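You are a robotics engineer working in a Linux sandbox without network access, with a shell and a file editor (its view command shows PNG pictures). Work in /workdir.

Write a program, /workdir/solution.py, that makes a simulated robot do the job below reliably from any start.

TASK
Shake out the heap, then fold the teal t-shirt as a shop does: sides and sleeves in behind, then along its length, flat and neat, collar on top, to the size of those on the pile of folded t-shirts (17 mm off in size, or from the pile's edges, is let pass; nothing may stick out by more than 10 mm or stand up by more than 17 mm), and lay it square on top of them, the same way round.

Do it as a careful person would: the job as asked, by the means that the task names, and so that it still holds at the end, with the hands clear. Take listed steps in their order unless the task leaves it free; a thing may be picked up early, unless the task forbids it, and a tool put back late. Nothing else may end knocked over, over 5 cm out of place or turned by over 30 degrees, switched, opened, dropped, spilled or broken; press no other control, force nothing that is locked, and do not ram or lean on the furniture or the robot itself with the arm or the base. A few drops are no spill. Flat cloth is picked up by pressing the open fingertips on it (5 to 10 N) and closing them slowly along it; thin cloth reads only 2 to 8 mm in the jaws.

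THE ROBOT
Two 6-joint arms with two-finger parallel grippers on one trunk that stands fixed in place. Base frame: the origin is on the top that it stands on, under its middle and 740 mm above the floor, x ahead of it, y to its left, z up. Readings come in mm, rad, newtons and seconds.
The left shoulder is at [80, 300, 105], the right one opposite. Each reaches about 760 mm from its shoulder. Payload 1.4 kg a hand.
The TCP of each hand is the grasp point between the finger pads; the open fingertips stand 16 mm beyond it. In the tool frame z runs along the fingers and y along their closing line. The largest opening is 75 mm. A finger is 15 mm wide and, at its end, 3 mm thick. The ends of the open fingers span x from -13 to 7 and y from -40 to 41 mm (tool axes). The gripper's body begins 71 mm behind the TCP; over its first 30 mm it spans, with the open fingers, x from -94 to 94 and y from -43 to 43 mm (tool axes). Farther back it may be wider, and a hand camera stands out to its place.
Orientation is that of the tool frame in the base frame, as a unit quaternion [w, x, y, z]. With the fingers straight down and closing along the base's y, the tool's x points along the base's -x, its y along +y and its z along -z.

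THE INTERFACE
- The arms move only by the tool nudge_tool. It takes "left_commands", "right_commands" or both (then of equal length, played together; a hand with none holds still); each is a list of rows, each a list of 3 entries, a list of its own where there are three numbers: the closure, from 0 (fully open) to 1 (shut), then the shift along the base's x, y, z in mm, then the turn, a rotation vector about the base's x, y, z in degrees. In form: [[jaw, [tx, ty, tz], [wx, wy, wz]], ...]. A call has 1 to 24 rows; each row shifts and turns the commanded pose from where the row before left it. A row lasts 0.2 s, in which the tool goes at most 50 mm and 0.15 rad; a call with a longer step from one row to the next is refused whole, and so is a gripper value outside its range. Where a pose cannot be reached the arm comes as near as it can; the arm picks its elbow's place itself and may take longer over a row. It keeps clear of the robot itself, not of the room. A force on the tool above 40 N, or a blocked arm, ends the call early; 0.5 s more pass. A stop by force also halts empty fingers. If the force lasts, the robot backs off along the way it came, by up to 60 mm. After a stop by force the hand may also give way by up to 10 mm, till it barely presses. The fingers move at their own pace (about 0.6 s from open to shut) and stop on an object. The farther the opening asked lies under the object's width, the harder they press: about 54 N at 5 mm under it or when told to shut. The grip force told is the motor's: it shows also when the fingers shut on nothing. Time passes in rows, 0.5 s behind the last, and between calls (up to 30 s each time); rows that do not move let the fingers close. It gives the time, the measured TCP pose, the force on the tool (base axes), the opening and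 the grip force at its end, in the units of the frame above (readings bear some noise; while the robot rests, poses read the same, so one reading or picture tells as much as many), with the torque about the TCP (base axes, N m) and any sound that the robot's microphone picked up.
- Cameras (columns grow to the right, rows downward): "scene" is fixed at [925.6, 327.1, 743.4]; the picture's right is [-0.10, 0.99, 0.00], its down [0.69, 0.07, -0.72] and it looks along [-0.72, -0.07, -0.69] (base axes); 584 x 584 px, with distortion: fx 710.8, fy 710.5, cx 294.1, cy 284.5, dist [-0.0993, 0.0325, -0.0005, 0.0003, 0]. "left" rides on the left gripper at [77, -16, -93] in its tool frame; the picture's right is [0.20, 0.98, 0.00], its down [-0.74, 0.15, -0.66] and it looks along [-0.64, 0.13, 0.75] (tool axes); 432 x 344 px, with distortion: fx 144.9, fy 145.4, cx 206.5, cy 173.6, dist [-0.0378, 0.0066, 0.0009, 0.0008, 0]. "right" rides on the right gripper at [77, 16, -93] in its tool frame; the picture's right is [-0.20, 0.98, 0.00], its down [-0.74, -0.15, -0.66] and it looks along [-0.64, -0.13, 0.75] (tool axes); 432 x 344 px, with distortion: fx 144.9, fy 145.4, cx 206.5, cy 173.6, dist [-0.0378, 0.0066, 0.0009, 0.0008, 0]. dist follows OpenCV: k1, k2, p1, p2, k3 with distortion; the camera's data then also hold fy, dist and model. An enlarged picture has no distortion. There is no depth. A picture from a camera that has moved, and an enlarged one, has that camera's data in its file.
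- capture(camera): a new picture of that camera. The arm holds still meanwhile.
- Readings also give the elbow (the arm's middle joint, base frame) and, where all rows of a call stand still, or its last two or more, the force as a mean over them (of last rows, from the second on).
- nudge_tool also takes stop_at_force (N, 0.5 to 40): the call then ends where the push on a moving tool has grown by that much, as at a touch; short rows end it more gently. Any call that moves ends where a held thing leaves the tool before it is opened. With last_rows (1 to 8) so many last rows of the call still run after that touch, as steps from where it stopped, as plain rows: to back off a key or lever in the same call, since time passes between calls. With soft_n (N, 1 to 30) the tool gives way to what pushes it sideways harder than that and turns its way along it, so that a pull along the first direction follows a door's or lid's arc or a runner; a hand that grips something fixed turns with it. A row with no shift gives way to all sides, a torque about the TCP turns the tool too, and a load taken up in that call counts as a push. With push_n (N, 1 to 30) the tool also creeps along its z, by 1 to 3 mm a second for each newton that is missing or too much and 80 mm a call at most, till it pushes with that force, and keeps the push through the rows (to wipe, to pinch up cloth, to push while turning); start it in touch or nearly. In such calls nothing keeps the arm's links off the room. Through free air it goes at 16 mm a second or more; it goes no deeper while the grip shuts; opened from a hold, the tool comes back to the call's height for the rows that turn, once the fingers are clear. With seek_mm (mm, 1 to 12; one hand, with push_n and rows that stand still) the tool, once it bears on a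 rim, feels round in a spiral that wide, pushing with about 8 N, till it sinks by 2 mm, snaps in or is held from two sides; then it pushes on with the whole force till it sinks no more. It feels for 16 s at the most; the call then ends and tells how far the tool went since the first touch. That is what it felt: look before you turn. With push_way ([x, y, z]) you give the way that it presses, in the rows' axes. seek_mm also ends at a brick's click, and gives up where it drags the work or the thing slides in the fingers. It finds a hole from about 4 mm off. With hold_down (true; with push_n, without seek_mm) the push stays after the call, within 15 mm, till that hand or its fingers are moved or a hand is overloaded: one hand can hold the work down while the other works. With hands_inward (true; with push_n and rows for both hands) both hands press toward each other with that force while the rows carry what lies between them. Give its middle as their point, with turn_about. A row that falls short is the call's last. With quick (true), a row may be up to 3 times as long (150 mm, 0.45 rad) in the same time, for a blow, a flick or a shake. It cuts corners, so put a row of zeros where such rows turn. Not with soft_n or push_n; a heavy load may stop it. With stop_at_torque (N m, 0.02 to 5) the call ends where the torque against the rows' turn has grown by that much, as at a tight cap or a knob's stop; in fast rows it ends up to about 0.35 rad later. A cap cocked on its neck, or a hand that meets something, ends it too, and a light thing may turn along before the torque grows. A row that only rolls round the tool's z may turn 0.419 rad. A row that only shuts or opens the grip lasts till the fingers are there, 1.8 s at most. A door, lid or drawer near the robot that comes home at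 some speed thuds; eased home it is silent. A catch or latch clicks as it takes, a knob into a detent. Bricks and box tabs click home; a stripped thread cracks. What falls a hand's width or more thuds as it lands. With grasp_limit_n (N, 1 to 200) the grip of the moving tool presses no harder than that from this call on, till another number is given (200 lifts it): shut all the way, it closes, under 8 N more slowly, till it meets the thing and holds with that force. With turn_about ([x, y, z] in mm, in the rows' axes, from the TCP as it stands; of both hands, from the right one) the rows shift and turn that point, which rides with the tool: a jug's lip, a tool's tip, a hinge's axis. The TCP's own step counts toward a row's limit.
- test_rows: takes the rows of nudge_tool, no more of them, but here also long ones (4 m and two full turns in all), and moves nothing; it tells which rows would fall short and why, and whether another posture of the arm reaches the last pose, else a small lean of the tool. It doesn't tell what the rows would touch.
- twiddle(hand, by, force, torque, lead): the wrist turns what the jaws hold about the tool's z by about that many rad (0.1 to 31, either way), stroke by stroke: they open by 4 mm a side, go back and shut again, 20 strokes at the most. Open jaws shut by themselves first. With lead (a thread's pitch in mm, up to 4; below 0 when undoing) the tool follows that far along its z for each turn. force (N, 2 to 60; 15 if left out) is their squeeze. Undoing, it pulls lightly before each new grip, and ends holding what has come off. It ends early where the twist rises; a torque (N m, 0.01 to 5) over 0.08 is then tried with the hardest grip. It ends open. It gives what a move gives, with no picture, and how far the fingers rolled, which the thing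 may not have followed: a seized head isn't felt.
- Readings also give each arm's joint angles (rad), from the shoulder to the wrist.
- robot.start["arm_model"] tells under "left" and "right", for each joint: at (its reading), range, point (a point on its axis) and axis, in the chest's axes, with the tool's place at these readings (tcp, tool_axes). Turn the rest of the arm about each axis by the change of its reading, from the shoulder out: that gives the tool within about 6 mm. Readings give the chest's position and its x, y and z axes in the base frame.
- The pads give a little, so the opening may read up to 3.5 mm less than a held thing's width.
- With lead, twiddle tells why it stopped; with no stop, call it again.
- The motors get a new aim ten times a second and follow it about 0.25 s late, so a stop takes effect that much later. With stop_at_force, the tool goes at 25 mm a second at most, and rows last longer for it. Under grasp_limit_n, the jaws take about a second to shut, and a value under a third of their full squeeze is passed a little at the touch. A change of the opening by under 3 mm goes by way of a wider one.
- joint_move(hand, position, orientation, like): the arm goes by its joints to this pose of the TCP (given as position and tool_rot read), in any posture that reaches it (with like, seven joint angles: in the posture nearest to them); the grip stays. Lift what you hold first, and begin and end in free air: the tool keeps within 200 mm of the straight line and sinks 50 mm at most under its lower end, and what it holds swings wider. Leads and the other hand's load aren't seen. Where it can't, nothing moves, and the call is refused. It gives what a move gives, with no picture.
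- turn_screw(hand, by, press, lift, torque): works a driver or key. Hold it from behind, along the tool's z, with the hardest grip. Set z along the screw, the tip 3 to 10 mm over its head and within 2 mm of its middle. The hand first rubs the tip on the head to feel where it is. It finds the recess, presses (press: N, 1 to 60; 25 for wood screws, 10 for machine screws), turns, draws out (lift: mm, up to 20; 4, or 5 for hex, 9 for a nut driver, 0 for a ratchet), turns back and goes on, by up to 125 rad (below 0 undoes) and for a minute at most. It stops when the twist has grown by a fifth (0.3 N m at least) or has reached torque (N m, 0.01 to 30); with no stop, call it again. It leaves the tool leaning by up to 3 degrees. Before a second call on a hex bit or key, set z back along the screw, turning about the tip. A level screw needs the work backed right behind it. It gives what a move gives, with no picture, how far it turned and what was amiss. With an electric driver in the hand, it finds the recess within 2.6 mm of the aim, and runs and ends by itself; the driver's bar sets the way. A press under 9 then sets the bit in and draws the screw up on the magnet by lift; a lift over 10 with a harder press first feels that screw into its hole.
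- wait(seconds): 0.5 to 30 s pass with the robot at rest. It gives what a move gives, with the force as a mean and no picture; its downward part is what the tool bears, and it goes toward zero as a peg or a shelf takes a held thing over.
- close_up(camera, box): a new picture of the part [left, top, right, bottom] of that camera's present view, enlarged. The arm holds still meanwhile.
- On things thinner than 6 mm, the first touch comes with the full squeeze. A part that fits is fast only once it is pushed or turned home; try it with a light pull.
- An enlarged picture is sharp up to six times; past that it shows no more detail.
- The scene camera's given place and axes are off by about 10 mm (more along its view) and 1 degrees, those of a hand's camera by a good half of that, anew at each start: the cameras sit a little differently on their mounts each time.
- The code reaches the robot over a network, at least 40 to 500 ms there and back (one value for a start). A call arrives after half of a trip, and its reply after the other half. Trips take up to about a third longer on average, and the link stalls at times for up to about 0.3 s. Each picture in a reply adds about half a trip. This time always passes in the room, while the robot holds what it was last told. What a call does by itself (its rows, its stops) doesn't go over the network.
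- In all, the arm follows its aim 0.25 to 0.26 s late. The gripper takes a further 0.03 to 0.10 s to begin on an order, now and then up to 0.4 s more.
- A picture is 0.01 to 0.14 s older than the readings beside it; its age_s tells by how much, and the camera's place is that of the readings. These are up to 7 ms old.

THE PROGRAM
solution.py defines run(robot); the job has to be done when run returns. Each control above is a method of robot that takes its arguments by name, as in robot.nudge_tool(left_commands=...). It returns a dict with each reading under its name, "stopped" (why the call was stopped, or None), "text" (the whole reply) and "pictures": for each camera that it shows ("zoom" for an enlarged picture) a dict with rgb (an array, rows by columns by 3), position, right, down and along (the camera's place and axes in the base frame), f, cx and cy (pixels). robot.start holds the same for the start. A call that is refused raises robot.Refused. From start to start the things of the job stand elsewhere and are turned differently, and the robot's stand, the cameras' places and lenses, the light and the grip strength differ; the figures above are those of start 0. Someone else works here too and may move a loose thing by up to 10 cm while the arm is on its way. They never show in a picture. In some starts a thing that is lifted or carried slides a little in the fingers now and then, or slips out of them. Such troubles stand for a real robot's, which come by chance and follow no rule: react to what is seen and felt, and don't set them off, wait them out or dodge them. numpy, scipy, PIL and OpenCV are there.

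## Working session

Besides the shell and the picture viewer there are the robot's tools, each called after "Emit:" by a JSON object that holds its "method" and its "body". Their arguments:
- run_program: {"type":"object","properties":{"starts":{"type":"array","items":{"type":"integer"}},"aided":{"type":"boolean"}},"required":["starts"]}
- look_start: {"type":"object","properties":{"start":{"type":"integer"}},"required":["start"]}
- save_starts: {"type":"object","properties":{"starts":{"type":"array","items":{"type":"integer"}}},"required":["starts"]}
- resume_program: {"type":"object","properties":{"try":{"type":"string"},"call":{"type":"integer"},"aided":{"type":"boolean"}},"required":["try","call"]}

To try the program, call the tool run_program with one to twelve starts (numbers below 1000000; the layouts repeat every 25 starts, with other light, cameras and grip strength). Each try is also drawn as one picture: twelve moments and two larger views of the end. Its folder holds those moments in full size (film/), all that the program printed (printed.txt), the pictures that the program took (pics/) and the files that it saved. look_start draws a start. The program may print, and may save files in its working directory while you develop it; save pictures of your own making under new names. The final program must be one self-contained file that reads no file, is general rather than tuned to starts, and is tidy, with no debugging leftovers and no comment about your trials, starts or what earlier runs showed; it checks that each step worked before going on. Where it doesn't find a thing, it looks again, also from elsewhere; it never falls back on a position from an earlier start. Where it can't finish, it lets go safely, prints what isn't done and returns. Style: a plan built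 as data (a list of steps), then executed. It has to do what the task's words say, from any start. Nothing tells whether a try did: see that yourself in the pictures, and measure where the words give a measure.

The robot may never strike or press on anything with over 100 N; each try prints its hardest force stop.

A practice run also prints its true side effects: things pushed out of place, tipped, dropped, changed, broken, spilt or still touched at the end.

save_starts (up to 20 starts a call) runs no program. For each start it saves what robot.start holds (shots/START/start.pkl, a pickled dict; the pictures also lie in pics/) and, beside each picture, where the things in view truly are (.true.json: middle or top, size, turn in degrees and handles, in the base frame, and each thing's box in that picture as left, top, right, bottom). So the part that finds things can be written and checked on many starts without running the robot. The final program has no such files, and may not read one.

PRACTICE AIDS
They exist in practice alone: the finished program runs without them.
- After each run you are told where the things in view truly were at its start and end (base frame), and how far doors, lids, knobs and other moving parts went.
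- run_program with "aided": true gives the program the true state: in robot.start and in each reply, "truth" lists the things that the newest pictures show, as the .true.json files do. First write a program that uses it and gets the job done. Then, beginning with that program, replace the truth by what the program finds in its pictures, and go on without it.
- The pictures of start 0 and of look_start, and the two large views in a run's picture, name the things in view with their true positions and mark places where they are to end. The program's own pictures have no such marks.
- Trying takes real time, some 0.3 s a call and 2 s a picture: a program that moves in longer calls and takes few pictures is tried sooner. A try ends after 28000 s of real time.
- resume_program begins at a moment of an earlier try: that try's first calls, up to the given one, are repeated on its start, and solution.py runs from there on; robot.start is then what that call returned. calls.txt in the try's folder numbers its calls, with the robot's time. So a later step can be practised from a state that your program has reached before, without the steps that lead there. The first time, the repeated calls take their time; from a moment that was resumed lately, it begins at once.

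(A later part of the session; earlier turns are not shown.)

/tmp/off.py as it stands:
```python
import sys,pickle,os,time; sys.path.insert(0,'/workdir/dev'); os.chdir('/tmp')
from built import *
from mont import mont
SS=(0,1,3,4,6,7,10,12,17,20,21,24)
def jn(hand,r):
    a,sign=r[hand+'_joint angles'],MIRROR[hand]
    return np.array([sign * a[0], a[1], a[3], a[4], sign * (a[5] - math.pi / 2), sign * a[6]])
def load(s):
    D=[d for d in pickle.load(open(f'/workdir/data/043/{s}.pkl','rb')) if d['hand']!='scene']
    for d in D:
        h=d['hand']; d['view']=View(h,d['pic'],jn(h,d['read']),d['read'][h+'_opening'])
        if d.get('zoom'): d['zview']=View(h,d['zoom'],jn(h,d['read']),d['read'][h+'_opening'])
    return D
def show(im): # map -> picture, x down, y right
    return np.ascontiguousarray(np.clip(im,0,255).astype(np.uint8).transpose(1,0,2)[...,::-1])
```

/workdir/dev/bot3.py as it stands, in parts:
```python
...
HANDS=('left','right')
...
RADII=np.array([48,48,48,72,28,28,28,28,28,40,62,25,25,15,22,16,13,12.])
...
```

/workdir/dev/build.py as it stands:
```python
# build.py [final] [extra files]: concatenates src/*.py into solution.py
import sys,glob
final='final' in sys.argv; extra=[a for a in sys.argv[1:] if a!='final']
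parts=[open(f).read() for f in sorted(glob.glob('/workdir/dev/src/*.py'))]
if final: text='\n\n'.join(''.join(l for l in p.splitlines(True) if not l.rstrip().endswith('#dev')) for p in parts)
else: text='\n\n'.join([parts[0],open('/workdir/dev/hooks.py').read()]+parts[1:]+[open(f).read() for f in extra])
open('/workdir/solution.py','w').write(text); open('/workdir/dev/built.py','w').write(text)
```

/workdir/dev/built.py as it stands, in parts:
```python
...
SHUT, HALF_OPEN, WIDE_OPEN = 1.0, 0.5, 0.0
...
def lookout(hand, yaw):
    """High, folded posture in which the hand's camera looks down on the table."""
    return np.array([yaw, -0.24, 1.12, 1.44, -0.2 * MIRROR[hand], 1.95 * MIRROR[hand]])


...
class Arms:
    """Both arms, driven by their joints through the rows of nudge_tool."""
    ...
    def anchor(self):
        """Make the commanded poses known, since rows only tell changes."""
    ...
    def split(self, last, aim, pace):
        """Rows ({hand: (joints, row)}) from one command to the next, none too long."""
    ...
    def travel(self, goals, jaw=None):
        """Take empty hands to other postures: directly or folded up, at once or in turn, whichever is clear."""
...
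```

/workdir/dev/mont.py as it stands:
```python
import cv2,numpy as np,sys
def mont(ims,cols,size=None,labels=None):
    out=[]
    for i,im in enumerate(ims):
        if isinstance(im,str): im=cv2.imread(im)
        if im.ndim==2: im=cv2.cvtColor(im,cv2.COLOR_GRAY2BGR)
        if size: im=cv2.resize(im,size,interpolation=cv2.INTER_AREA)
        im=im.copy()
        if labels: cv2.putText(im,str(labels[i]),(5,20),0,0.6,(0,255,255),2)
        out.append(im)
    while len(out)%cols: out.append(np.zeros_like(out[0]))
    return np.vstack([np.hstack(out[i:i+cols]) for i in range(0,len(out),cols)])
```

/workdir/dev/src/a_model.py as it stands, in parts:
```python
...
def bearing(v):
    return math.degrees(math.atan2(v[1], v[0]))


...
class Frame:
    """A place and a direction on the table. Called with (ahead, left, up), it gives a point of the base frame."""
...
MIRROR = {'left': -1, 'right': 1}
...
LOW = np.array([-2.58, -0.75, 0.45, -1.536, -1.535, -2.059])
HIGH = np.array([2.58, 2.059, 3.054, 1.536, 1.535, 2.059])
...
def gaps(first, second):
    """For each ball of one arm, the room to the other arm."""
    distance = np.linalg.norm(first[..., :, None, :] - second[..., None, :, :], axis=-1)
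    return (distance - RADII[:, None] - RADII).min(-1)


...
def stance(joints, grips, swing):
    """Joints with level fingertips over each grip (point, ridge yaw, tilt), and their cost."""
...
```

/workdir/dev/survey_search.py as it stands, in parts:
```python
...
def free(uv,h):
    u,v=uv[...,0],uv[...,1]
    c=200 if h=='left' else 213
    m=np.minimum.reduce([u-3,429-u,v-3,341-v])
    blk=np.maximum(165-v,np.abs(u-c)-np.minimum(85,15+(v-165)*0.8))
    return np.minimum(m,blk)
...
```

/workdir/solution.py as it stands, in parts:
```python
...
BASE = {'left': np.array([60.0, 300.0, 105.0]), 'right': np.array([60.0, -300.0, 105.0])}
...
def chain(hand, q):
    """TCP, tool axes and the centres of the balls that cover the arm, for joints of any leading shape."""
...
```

View /workdir/dev/m1.png

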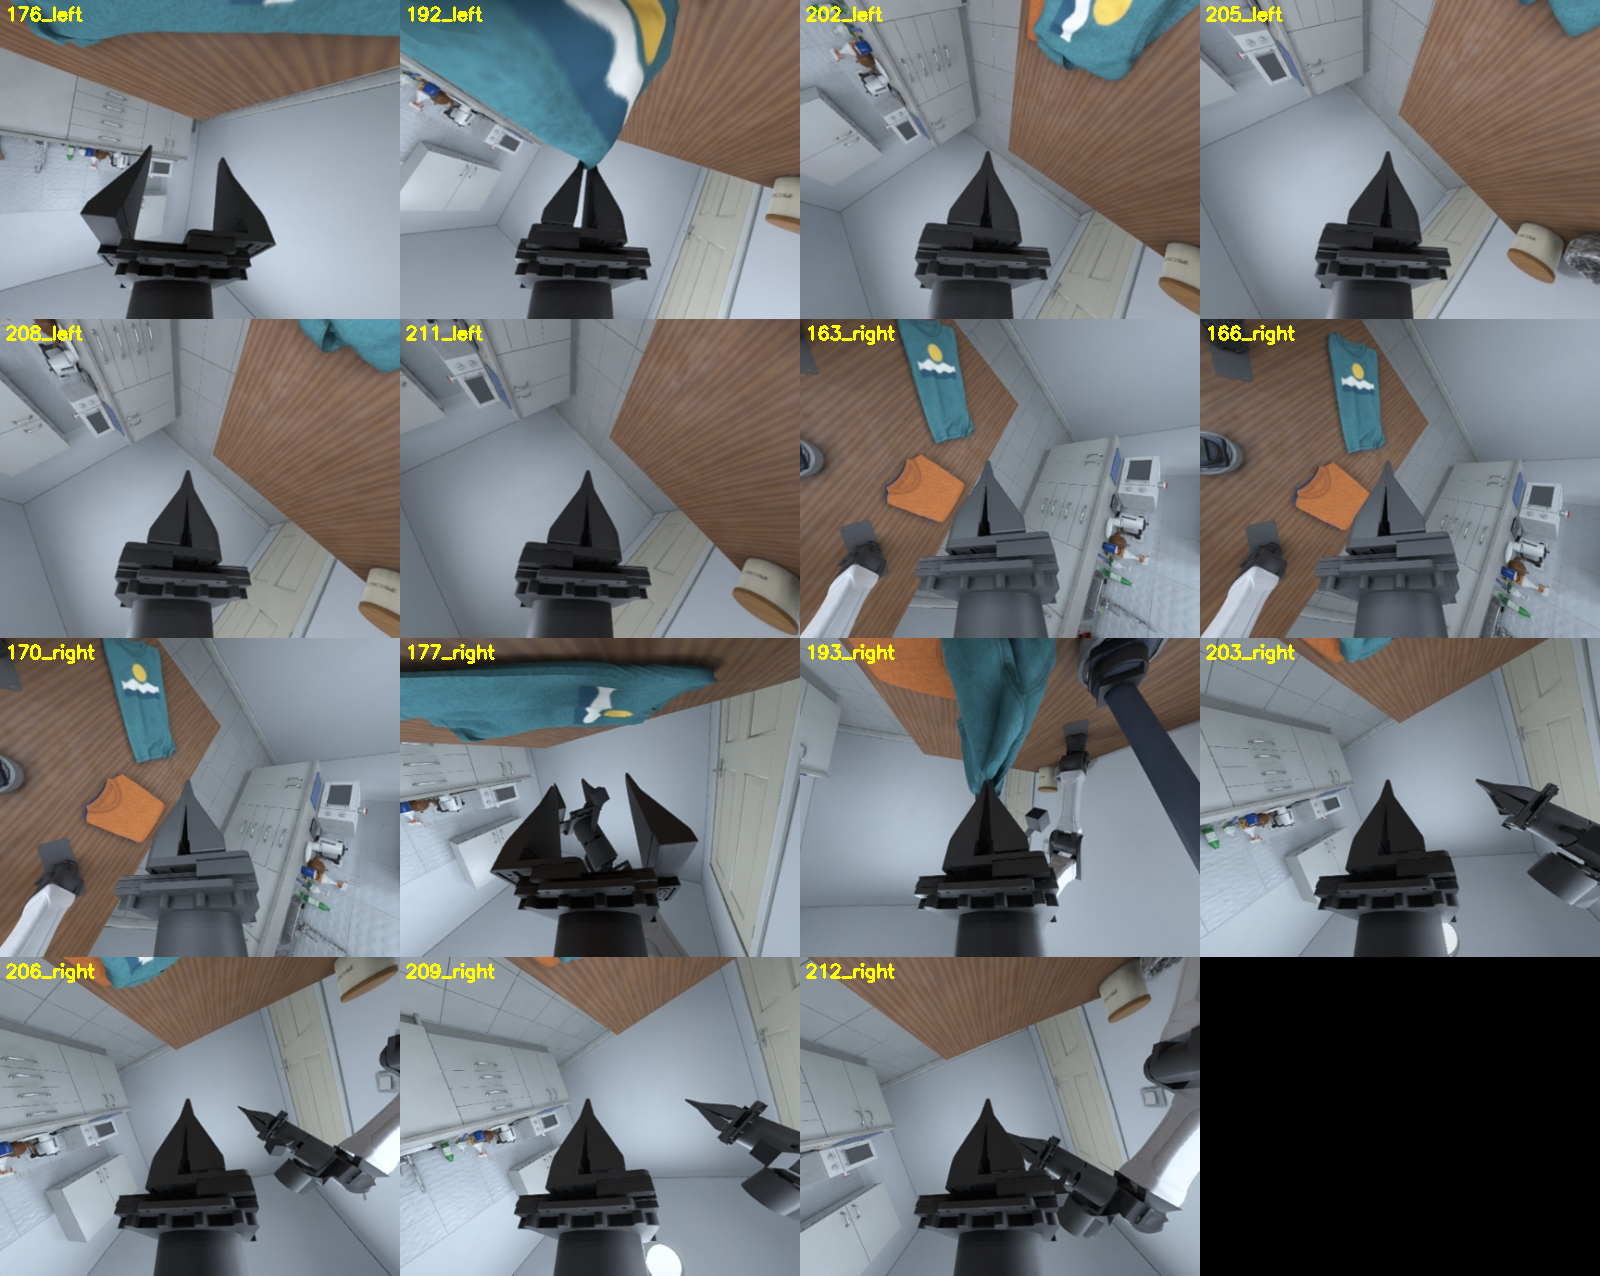

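```bash
cd /workdir; cat > /tmp/g8.py <<'E'
from off import *
import re,collections
body=[];free=[]; why=collections.Counter()
for s in (8,12):
    for Qs,t in pickle.load(open(f'/workdir/runs/017_start{s}/tests.pkl','rb')):
        m=re.findall(r'\(row (\d+): ([^;]*);',t)
        for a,w in m: why[w]+=1
        if not m: free.append(Qs[-1]); continue
        k=min(int(a) for a,_ in m)
        if any('body' in w for a,w in m if int(a)==k): body.append((Qs[k],t))
        free.append(Qs[k-1])
print(why)
def own(h,q):
    b=chain(h,q)[2]; hand=b[10:]; col=np.hypot(*(hand-BASE[h])[:,:2].T); col=np.hypot(col,np.maximum(0,hand[:,2]-105))-RADII[10:]
    up=np.linalg.norm(hand[:,None]-b[:4],axis=-1)-RADII[10:,None]-RADII[:4]; pole=np.hypot(*b[:,:2].T)-RADII
    return int(col.min()),int(up.min()),int(pole.min()),int(pole.argmin()),int(b[pole.argmin(),2])
for q,t in body[:30]: print(t[:5],[own(h,q[h]) for h in HANDS if h[0]==t[0]])
F=np.array([own(h,q[h]) for q in free for h in HANDS]); print(np.sort(F[:,:3],0)[:12].T)
print(pickle.load(open(f'/workdir/runs/017_start8/tests.pkl','rb'))[3][1])
E
cd /tmp; python -W ignore g8.py; sed -n '/def run/,$p' /workdir/runs/017_start8/solution.py | cut -c1-250; sed -n 95,125p /workdir/dev/bot3.py | cut -c1-220
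```

```text
Counter({'the arm would meet the other arm': 356, "the arm would meet the robot's body": 1})
left  [(60, 6, 201, 3, 346)]
[[ 63  75  82  87  93 100 104 107 107 111 112 116]
 [ 25  34  40  45  58  58  64  65  65  65  70  70]
 [ 27  30  35  36  42  57  60  61  64  67  67  70]]
left hand would fall short: row 18, 19 (row 18: the arm would meet the other arm; short by 8.0 mm and 0.035 rad; another posture of the arm reaches the last pose)
right hand would fall short: row 9, 10, 11, 12, 13, 14, 15, 16, 17, 18 (row 9: the arm would meet the other arm; short by 19.0 mm and 0.035 rad; another posture of the arm reaches the last pose)
def run(robot):
    b=B3(robot); rng=np.random.default_rng(int(os.getcwd().split('start')[-1])); out=[]
    def pts(h,q):
        p,R,L=fk(h,q,True); L=L+[p]; return np.concatenate([np.linspace(a,c,8) for a,c in zip(L,L[1:])])
    dist=lambda Q:np.linalg.norm(pts('left',Q['left'])[:,None]-pts('right',Q['right'])[None],axis=2).min()
    while len(out)<200:
        Q={}; z=rng.choice([20,20,60,150,300,400])
        for h in HANDS:
            p=[rng.uniform(150,620),rng.uniform(-300,350),z]; Q[h]=ik(h,p,ori(azim(h,p)+rng.uniform(-50,50),rng.uniform(0,40)+z/8,rng.uniform(-70,70)))
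        if min(margin(q) for q in Q.values())<.05 or not 30<dist(Q)<130: continue
        at=lambda u:{h:b.q[h]+(Q[h]-b.q[h])*u for h in HANDS}
        u0=next(u for u in np.linspace(0,1,41) if dist(at(u))<230)
        U=np.r_[np.linspace(0,u0,5),np.linspace(u0,1,21)[1:]]
        args={}
        for h in HANDS:
            P=[fk(h,at(u)[h]) for u in U]
            args[h+'_commands']=[[0.5,[float(v) for v in c[0]-a[0]],[float(v) for v in Rot.from_matrix(c[1]@a[1].T).as_rotvec(degrees=True)]] for a,c in zip(P,P[1:])]
        try: r=robot.test_rows(**args); t=r['text']
        except robot.Refused as e: t='REFUSED '+str(e)
        out.append(([at(u) for u in U],t))
    pickle.dump(out,open('tests.pkl','wb'))
                P=[fk(h,prev[h]+(nxt[h]-prev[h])*u/m) for u in range(m+1)]
                return all(np.linalg.norm(a[0]-b[0])<lim[0] and Rot.from_matrix(b[1]@a[1].T).magnitude()<lim[1] for a,b in zip(P,P[1:]))
            while not all(fits(h) for h in paths): m+=1
            for h in paths: C[h]+=[(prev[h]+(nxt[h]-prev[h])*(u+1)/m,s.jaw[h]) for u in range(m)]
            prev=nxt
        n=len(next(iter(C.values())))
        for a in range(0,n,24):
            args={}
            for h,v in C.items():
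                rows=[]; p0,Ra=fk(h,s.cmd[h])
                for c,j in v[a:a+24]:
                    p,R=fk(h,c); rows.append([float(j),[float(x) for x in p-p0],[float(x) for x in Rot.from_matrix(R@Ra.T).as_rotvec(degrees=True)]]); p0,Ra=p,R; s.cmd[h]=c
                args[h+'_commands']=rows
            t=time.time(); r=s.robot.nudge_tool(**args,**k); s.note(r,paths,tag,t)
            if r['stopped'] or 'out of reach' in r['text'] or 'commanded pose is now' in r['text']:
                for h in paths: s.q[h]=joints(h,r); s.cmd[h]=s.q[h].copy(); s.dir[h]=np.zeros(6)
                s.save(); raise Stop(r['stopped'])
        return r
    def carry(s,P,tag='carry',step=30,yaw=None,n=None,follow=True,**k):
        "P: hand -> waypoints (same count); hands stay in step; yaw: hand -> heading at the end"
        W={h:np.array([s.pos(h)]+list(v),float) for h,v in P.items()}
        d=np.r_[0,np.cumsum(np.max([np.linalg.norm(np.diff(w,axis=0),axis=1) for w in W.values()],0)+1e-6)]
        n=n or math.ceil(d[-1]/step); t=np.linspace(0,d[-1],n+1)[1:]; X={}
        pts={h:np.stack([np.interp(np.r_[0,t],d,w[:,i]) for i in range(3)],1) for h,w in W.items()}
        turn=np.zeros(n+1)
        if len(W)==2 and follow: e=pts['left']-pts['right']; turn=np.degrees(np.unwrap(np.arctan2(e[:,1],e[:,0]))); turn-=turn[0]
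        for h,w in W.items():
            y0=s.yaw[h] if s.yaw[h] is not None else azim(h,w[0]); Y=y0+turn+(np.r_[0,t]/d[-1]*(yaw[h]-y0) if yaw else 0); s.yaw[h]=Y[-1]
            r0=wrap(azim(h,w[0])-y0); A=np.degrees(np.unwrap([math.radians(azim(h,p)) for p in pts[h]]))
            X[h]=[(p,np.clip(r0+(a-A[0])-(y-y0),-108,108)) for p,a,y in zip(pts[h],A,Y)][1:]
            say('  roll',h,round(r0),round(r0+A[-1]-A[0]-Y[-1]+y0))
```

```bash
cd /workdir; cat > dev/x_probe.py <<'E'
def own(h,q):
    b=chain(h,q)[2]; hand=b[10:]; col=np.hypot(*(hand-BASE[h])[:,:2].T); col=np.hypot(col,np.maximum(0,hand[:,2]-105))-RADII[10:]
    up=np.linalg.norm(hand[:,None]-b[:4],axis=-1)-RADII[10:,None]-RADII[:4]; pole=np.hypot(*b[:,:2].T)-RADII
    return min(col.min()-55,up.min(),pole.min()-30)
def run(robot):
    arms=Arms(robot); arms.anchor(); arms.travel({h:lookout(h,-.3*MIRROR[h])*[1,1,1,.8,0,0] for h in HANDS},SHUT); n=int(_os.getcwd().split('start')[-1]); rng=np.random.default_rng(n); out=[]; t0=_time.time()
    while _time.time()-t0<150:
        Q=dict(arms.command)
        if n==8:
            h=HANDS[rng.integers(2)]; p=np.array([rng.uniform(40,300),-MIRROR[h]*rng.uniform(0,330),rng.uniform(40,420)]); hs=[h]
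            Q[h]=stance({},{h:(p,bearing(p-BASE[h])+rng.uniform(-90,90),rng.uniform(0,40))},3)[0][h]+rng.normal(0,1,6)*[.1,.1,.2,.2,.4,.3]; Q[h]=np.clip(Q[h],LOW+.05,HIGH-.05)
            if not -45<own(h,Q[h])<0: continue
        else:
            F=Frame((rng.uniform(180,450),rng.uniform(-200,200)),rng.uniform(100,165)); z=rng.choice([20,60,150,260]); hs=HANDS
            Q=stance(Q,{h:(F(0,MIRROR[h]*80,z),F.angle-90+180*(h=='left' and rng.random()<.3),rng.uniform(-15,35)) for h in HANDS},30)[0]
            Q={h:np.clip(Q[h]+rng.normal(0,1,6)*[.06,.06,.08,.12,.2,.2],LOW+.05,HIGH-.05) for h in HANDS}
            if not -40<gaps(*[chain(h,Q[h])[2] for h in HANDS]).min()<10: continue
        at=lambda u:{h:arms.command[h]+(Q[h]-arms.command[h])*u for h in HANDS}; U=np.r_[np.linspace(0,.7,6),np.linspace(.7,1,20)[1:]]; args={}
        for h in hs:
            P=[chain(h,at(u)[h]) for u in U]
            args[h+'_commands']=[[1,(c[0]-a[0]).tolist(),Rotation.from_matrix(c[1]@a[1].T).as_rotvec(degrees=True).tolist()] for a,c in zip(P,P[1:])]
        try: t=robot.test_rows(**args)['text']
        except robot.Refused as e: t='REFUSED '+str(e)
        out.append(([at(u) for u in U],t))
    _pickle.dump(out,open('tests.pkl','wb'))
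E
python dev/build.py dev/x_probe.py
```

```text
(no output)
```

Emit:
{"method": "run_program", "body": {"starts": [8,12], "aided": true}}

```text
start 8: the program ran to its end; ended at 81 s after 226 calls; force stops 0; side effects: none; picture: runs/046_start8/film.png
truly, at the start (base frame, mm): teal t-shirt middle [490.0, 146.0, 32.0], its own corners (two of the hem, then the upper outer ends) [[430.0, 198.0, 1.0], [488.0, 154.0, 1.0], [455.0, 42.0, 1.0], [505.0, 239.0, 1.0]], the middle of its top edge [533.0, 71.0, 5.0], 20% lying open; folded orange t-shirt middle [278.0, -161.0, 31.0], turned 44.0 degrees; folded blue t-shirt middle [270.0, -155.0, 10.0], turned 42.0 degrees; lid middle [212.0, 622.0, 126.0], turned 45.0 degrees; pickle crock middle [212.0, 622.0, 61.0], turned 45.0 degrees; stone mortar middle [99.0, 523.0, 45.0], turned 45.0 degrees
truly, at the end (base frame, mm): teal t-shirt middle [490.0, 146.0, 32.0], its own corners (two of the hem, then the upper outer ends) [[430.0, 198.0, 1.0], [488.0, 154.0, 1.0], [455.0, 42.0, 1.0], [505.0, 239.0, 1.0]], the middle of its top edge [533.0, 71.0, 5.0], 20% lying open; lid middle [212.0, 622.0, 126.0], turned 45.0 degrees

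start 12: the program ran to its end; ended at 83 s after 173 calls; force stops 0; side effects: none; picture: runs/046_start12/film.png
truly, at the start (base frame, mm): teal t-shirt middle [490.0, 146.0, 32.0], its own corners (two of the hem, then the upper outer ends) [[430.0, 198.0, 1.0], [488.0, 154.0, 1.0], [455.0, 42.0, 1.0], [505.0, 239.0, 1.0]], the middle of its top edge [533.0, 71.0, 5.0], 20% lying open; folded orange t-shirt middle [208.0, -90.0, 31.0], turned 48.0 degrees; folded blue t-shirt middle [195.0, -86.0, 10.0], turned 46.0 degrees; lid middle [212.0, 622.0, 126.0], turned 45.0 degrees; pickle crock middle [212.0, 622.0, 61.0], turned 45.0 degrees; stone mortar middle [99.0, 523.0, 45.0], turned 45.0 degrees
truly, at the end (base frame, mm): teal t-shirt middle [490.0, 146.0, 32.0], its own corners (two of the hem, then the upper outer ends) [[430.0, 198.0, 1.0], [488.0, 154.0, 1.0], [455.0, 42.0, 1.0], [505.0, 239.0, 1.0]], the middle of its top edge [533.0, 71.0, 5.0], 20% lying open; lid middle [212.0, 622.0, 126.0], turned 45.0 degrees
```

```bash
cd /workdir; cat > /tmp/g8.py <<'E'
from off import *
import re,collections
def own(h,q):
    b=chain(h,q)[2]; hand=b[10:]; col=np.hypot(*(hand-BASE[h])[:,:2].T); col=np.hypot(col,np.maximum(0,hand[:,2]-105))-RADII[10:]
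    up=np.linalg.norm(hand[:,None]-b[:4],axis=-1)-RADII[10:,None]-RADII[:4]; pole=np.hypot(*b[:,:2].T)-RADII
    return int(col.min()),int(up.min()),divmod(int(up.argmin()),4),int(pole.min()),int(pole.argmin()),int(b[pole.argmin(),2])
def pair(Q):
    a,b=[chain(h,Q[h])[2] for h in HANDS]; G=np.linalg.norm(a[:,None]-b,axis=-1)-RADII[:,None]-RADII; i=G.argmin(); return (int(G.flat[i]),int(i//len(b)),int(i%len(b)))
body=[];other=[];why=collections.Counter()
for s in (8,12):
    T=pickle.load(open(f'/workdir/runs/046_start{s}/tests.pkl','rb')); print(len(T))
    for Qs,t in T:
        m=re.findall(r'(left|right) hand would.*?\(row (\d+): ([^;]*);',t)
        if not m: continue
        h,k,w=min(m,key=lambda v:int(v[1])); k=int(k); why[w]+=1
        if 'body' in w: body.append(own(h,Qs[k][h]))
        if 'other' in w: other.append(pair(Qs[k]))
print(why); print(sorted([b for b in body if b[3]<60 and b[1]>25],key=lambda v:-v[3])[:16]); print(sorted([b for b in body if b[3]>=60],key=lambda v:-v[1])[:30]); print(sorted(other)[::-1][:25],len(other))
E
cd /tmp; python -W ignore g8.py
```

```text
223
170
Counter({"the arm would meet the robot's body": 83, 'the arm would meet the other arm': 28})
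[(235, 124, (11, 1), 30, 29, 75), (189, 133, (0, 1), 16, 18, 106), (201, 109, (0, 0), -6, 18, 153), (284, 104, (11, 3), -7, 17, 298)]
[(63, 68, (11, 0), 236, 27, 137), (62, 66, (0, 0), 234, 27, 98), (58, 62, (11, 0), 256, 0, 189), (56, 61, (0, 0), 81, 26, 121), (58, 59, (11, 0), 218, 3, 327), (51, 55, (17, 0), 139, 26, 168), (58, 54, (11, 0), 92, 26, 174), (52, 53, (11, 0), 142, 27, 125), (81, 46, (11, 0), 113, 27, 80), (49, 43, (13, 0), 98, 12, 173), (56, 40, (11, 0), 236, 3, 354), (49, 40, (11, 0), 231, 3, 346), (44, 38, (13, 0), 174, 12, 221), (55, 37, (11, 0), 238, 27, 152), (48, 36, (11, 0), 169, 26, 143), (49, 35, (11, 0), 206, 3, 312), (43, 31, (11, 0), 242, 21, 135), (50, 29, (13, 0), 196, 21, 152), (56, 28, (11, 0), 188, 27, 186), (56, 27, (11, 0), 63, 22, 185), (25, 26, (17, 0), 250, 0, 197), (53, 21, (11, 0), 130, 25, 151), (59, 17, (11, 0), 251, 0, 188), (51, 16, (11, 0), 134, 26, 206), (47, 10, (13, 0), 204, 21, 168), (41, 10, (13, 0), 144, 12, 225), (60, 9, (11, 0), 201, 27, 167), (34, 9, (17, 0), 86, 12, 227), (51, 9, (11, 0), 98, 3, 308), (28, 7, (17, 0), 221, 3, 324)]
[(-1, 15, 12), (-4, 21, 18), (-6, 18, 12), (-6, 11, 28), (-6, 10, 12), (-7, 10, 12), (-8, 12, 22), (-9, 21, 12), (-9, 10, 26), (-10, 10, 29), (-11, 21, 12), (-11, 10, 12), (-13, 21, 12), (-13, 12, 29), (-13, 10, 26), (-15, 21, 12), (-15, 21, 12), (-15, 11, 26), (-21, 12, 18), (-21, 11, 28), (-23, 11, 29), (-24, 10, 26), (-25, 26, 27), (-26, 21, 12), (-26, 12, 29)] 28
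```

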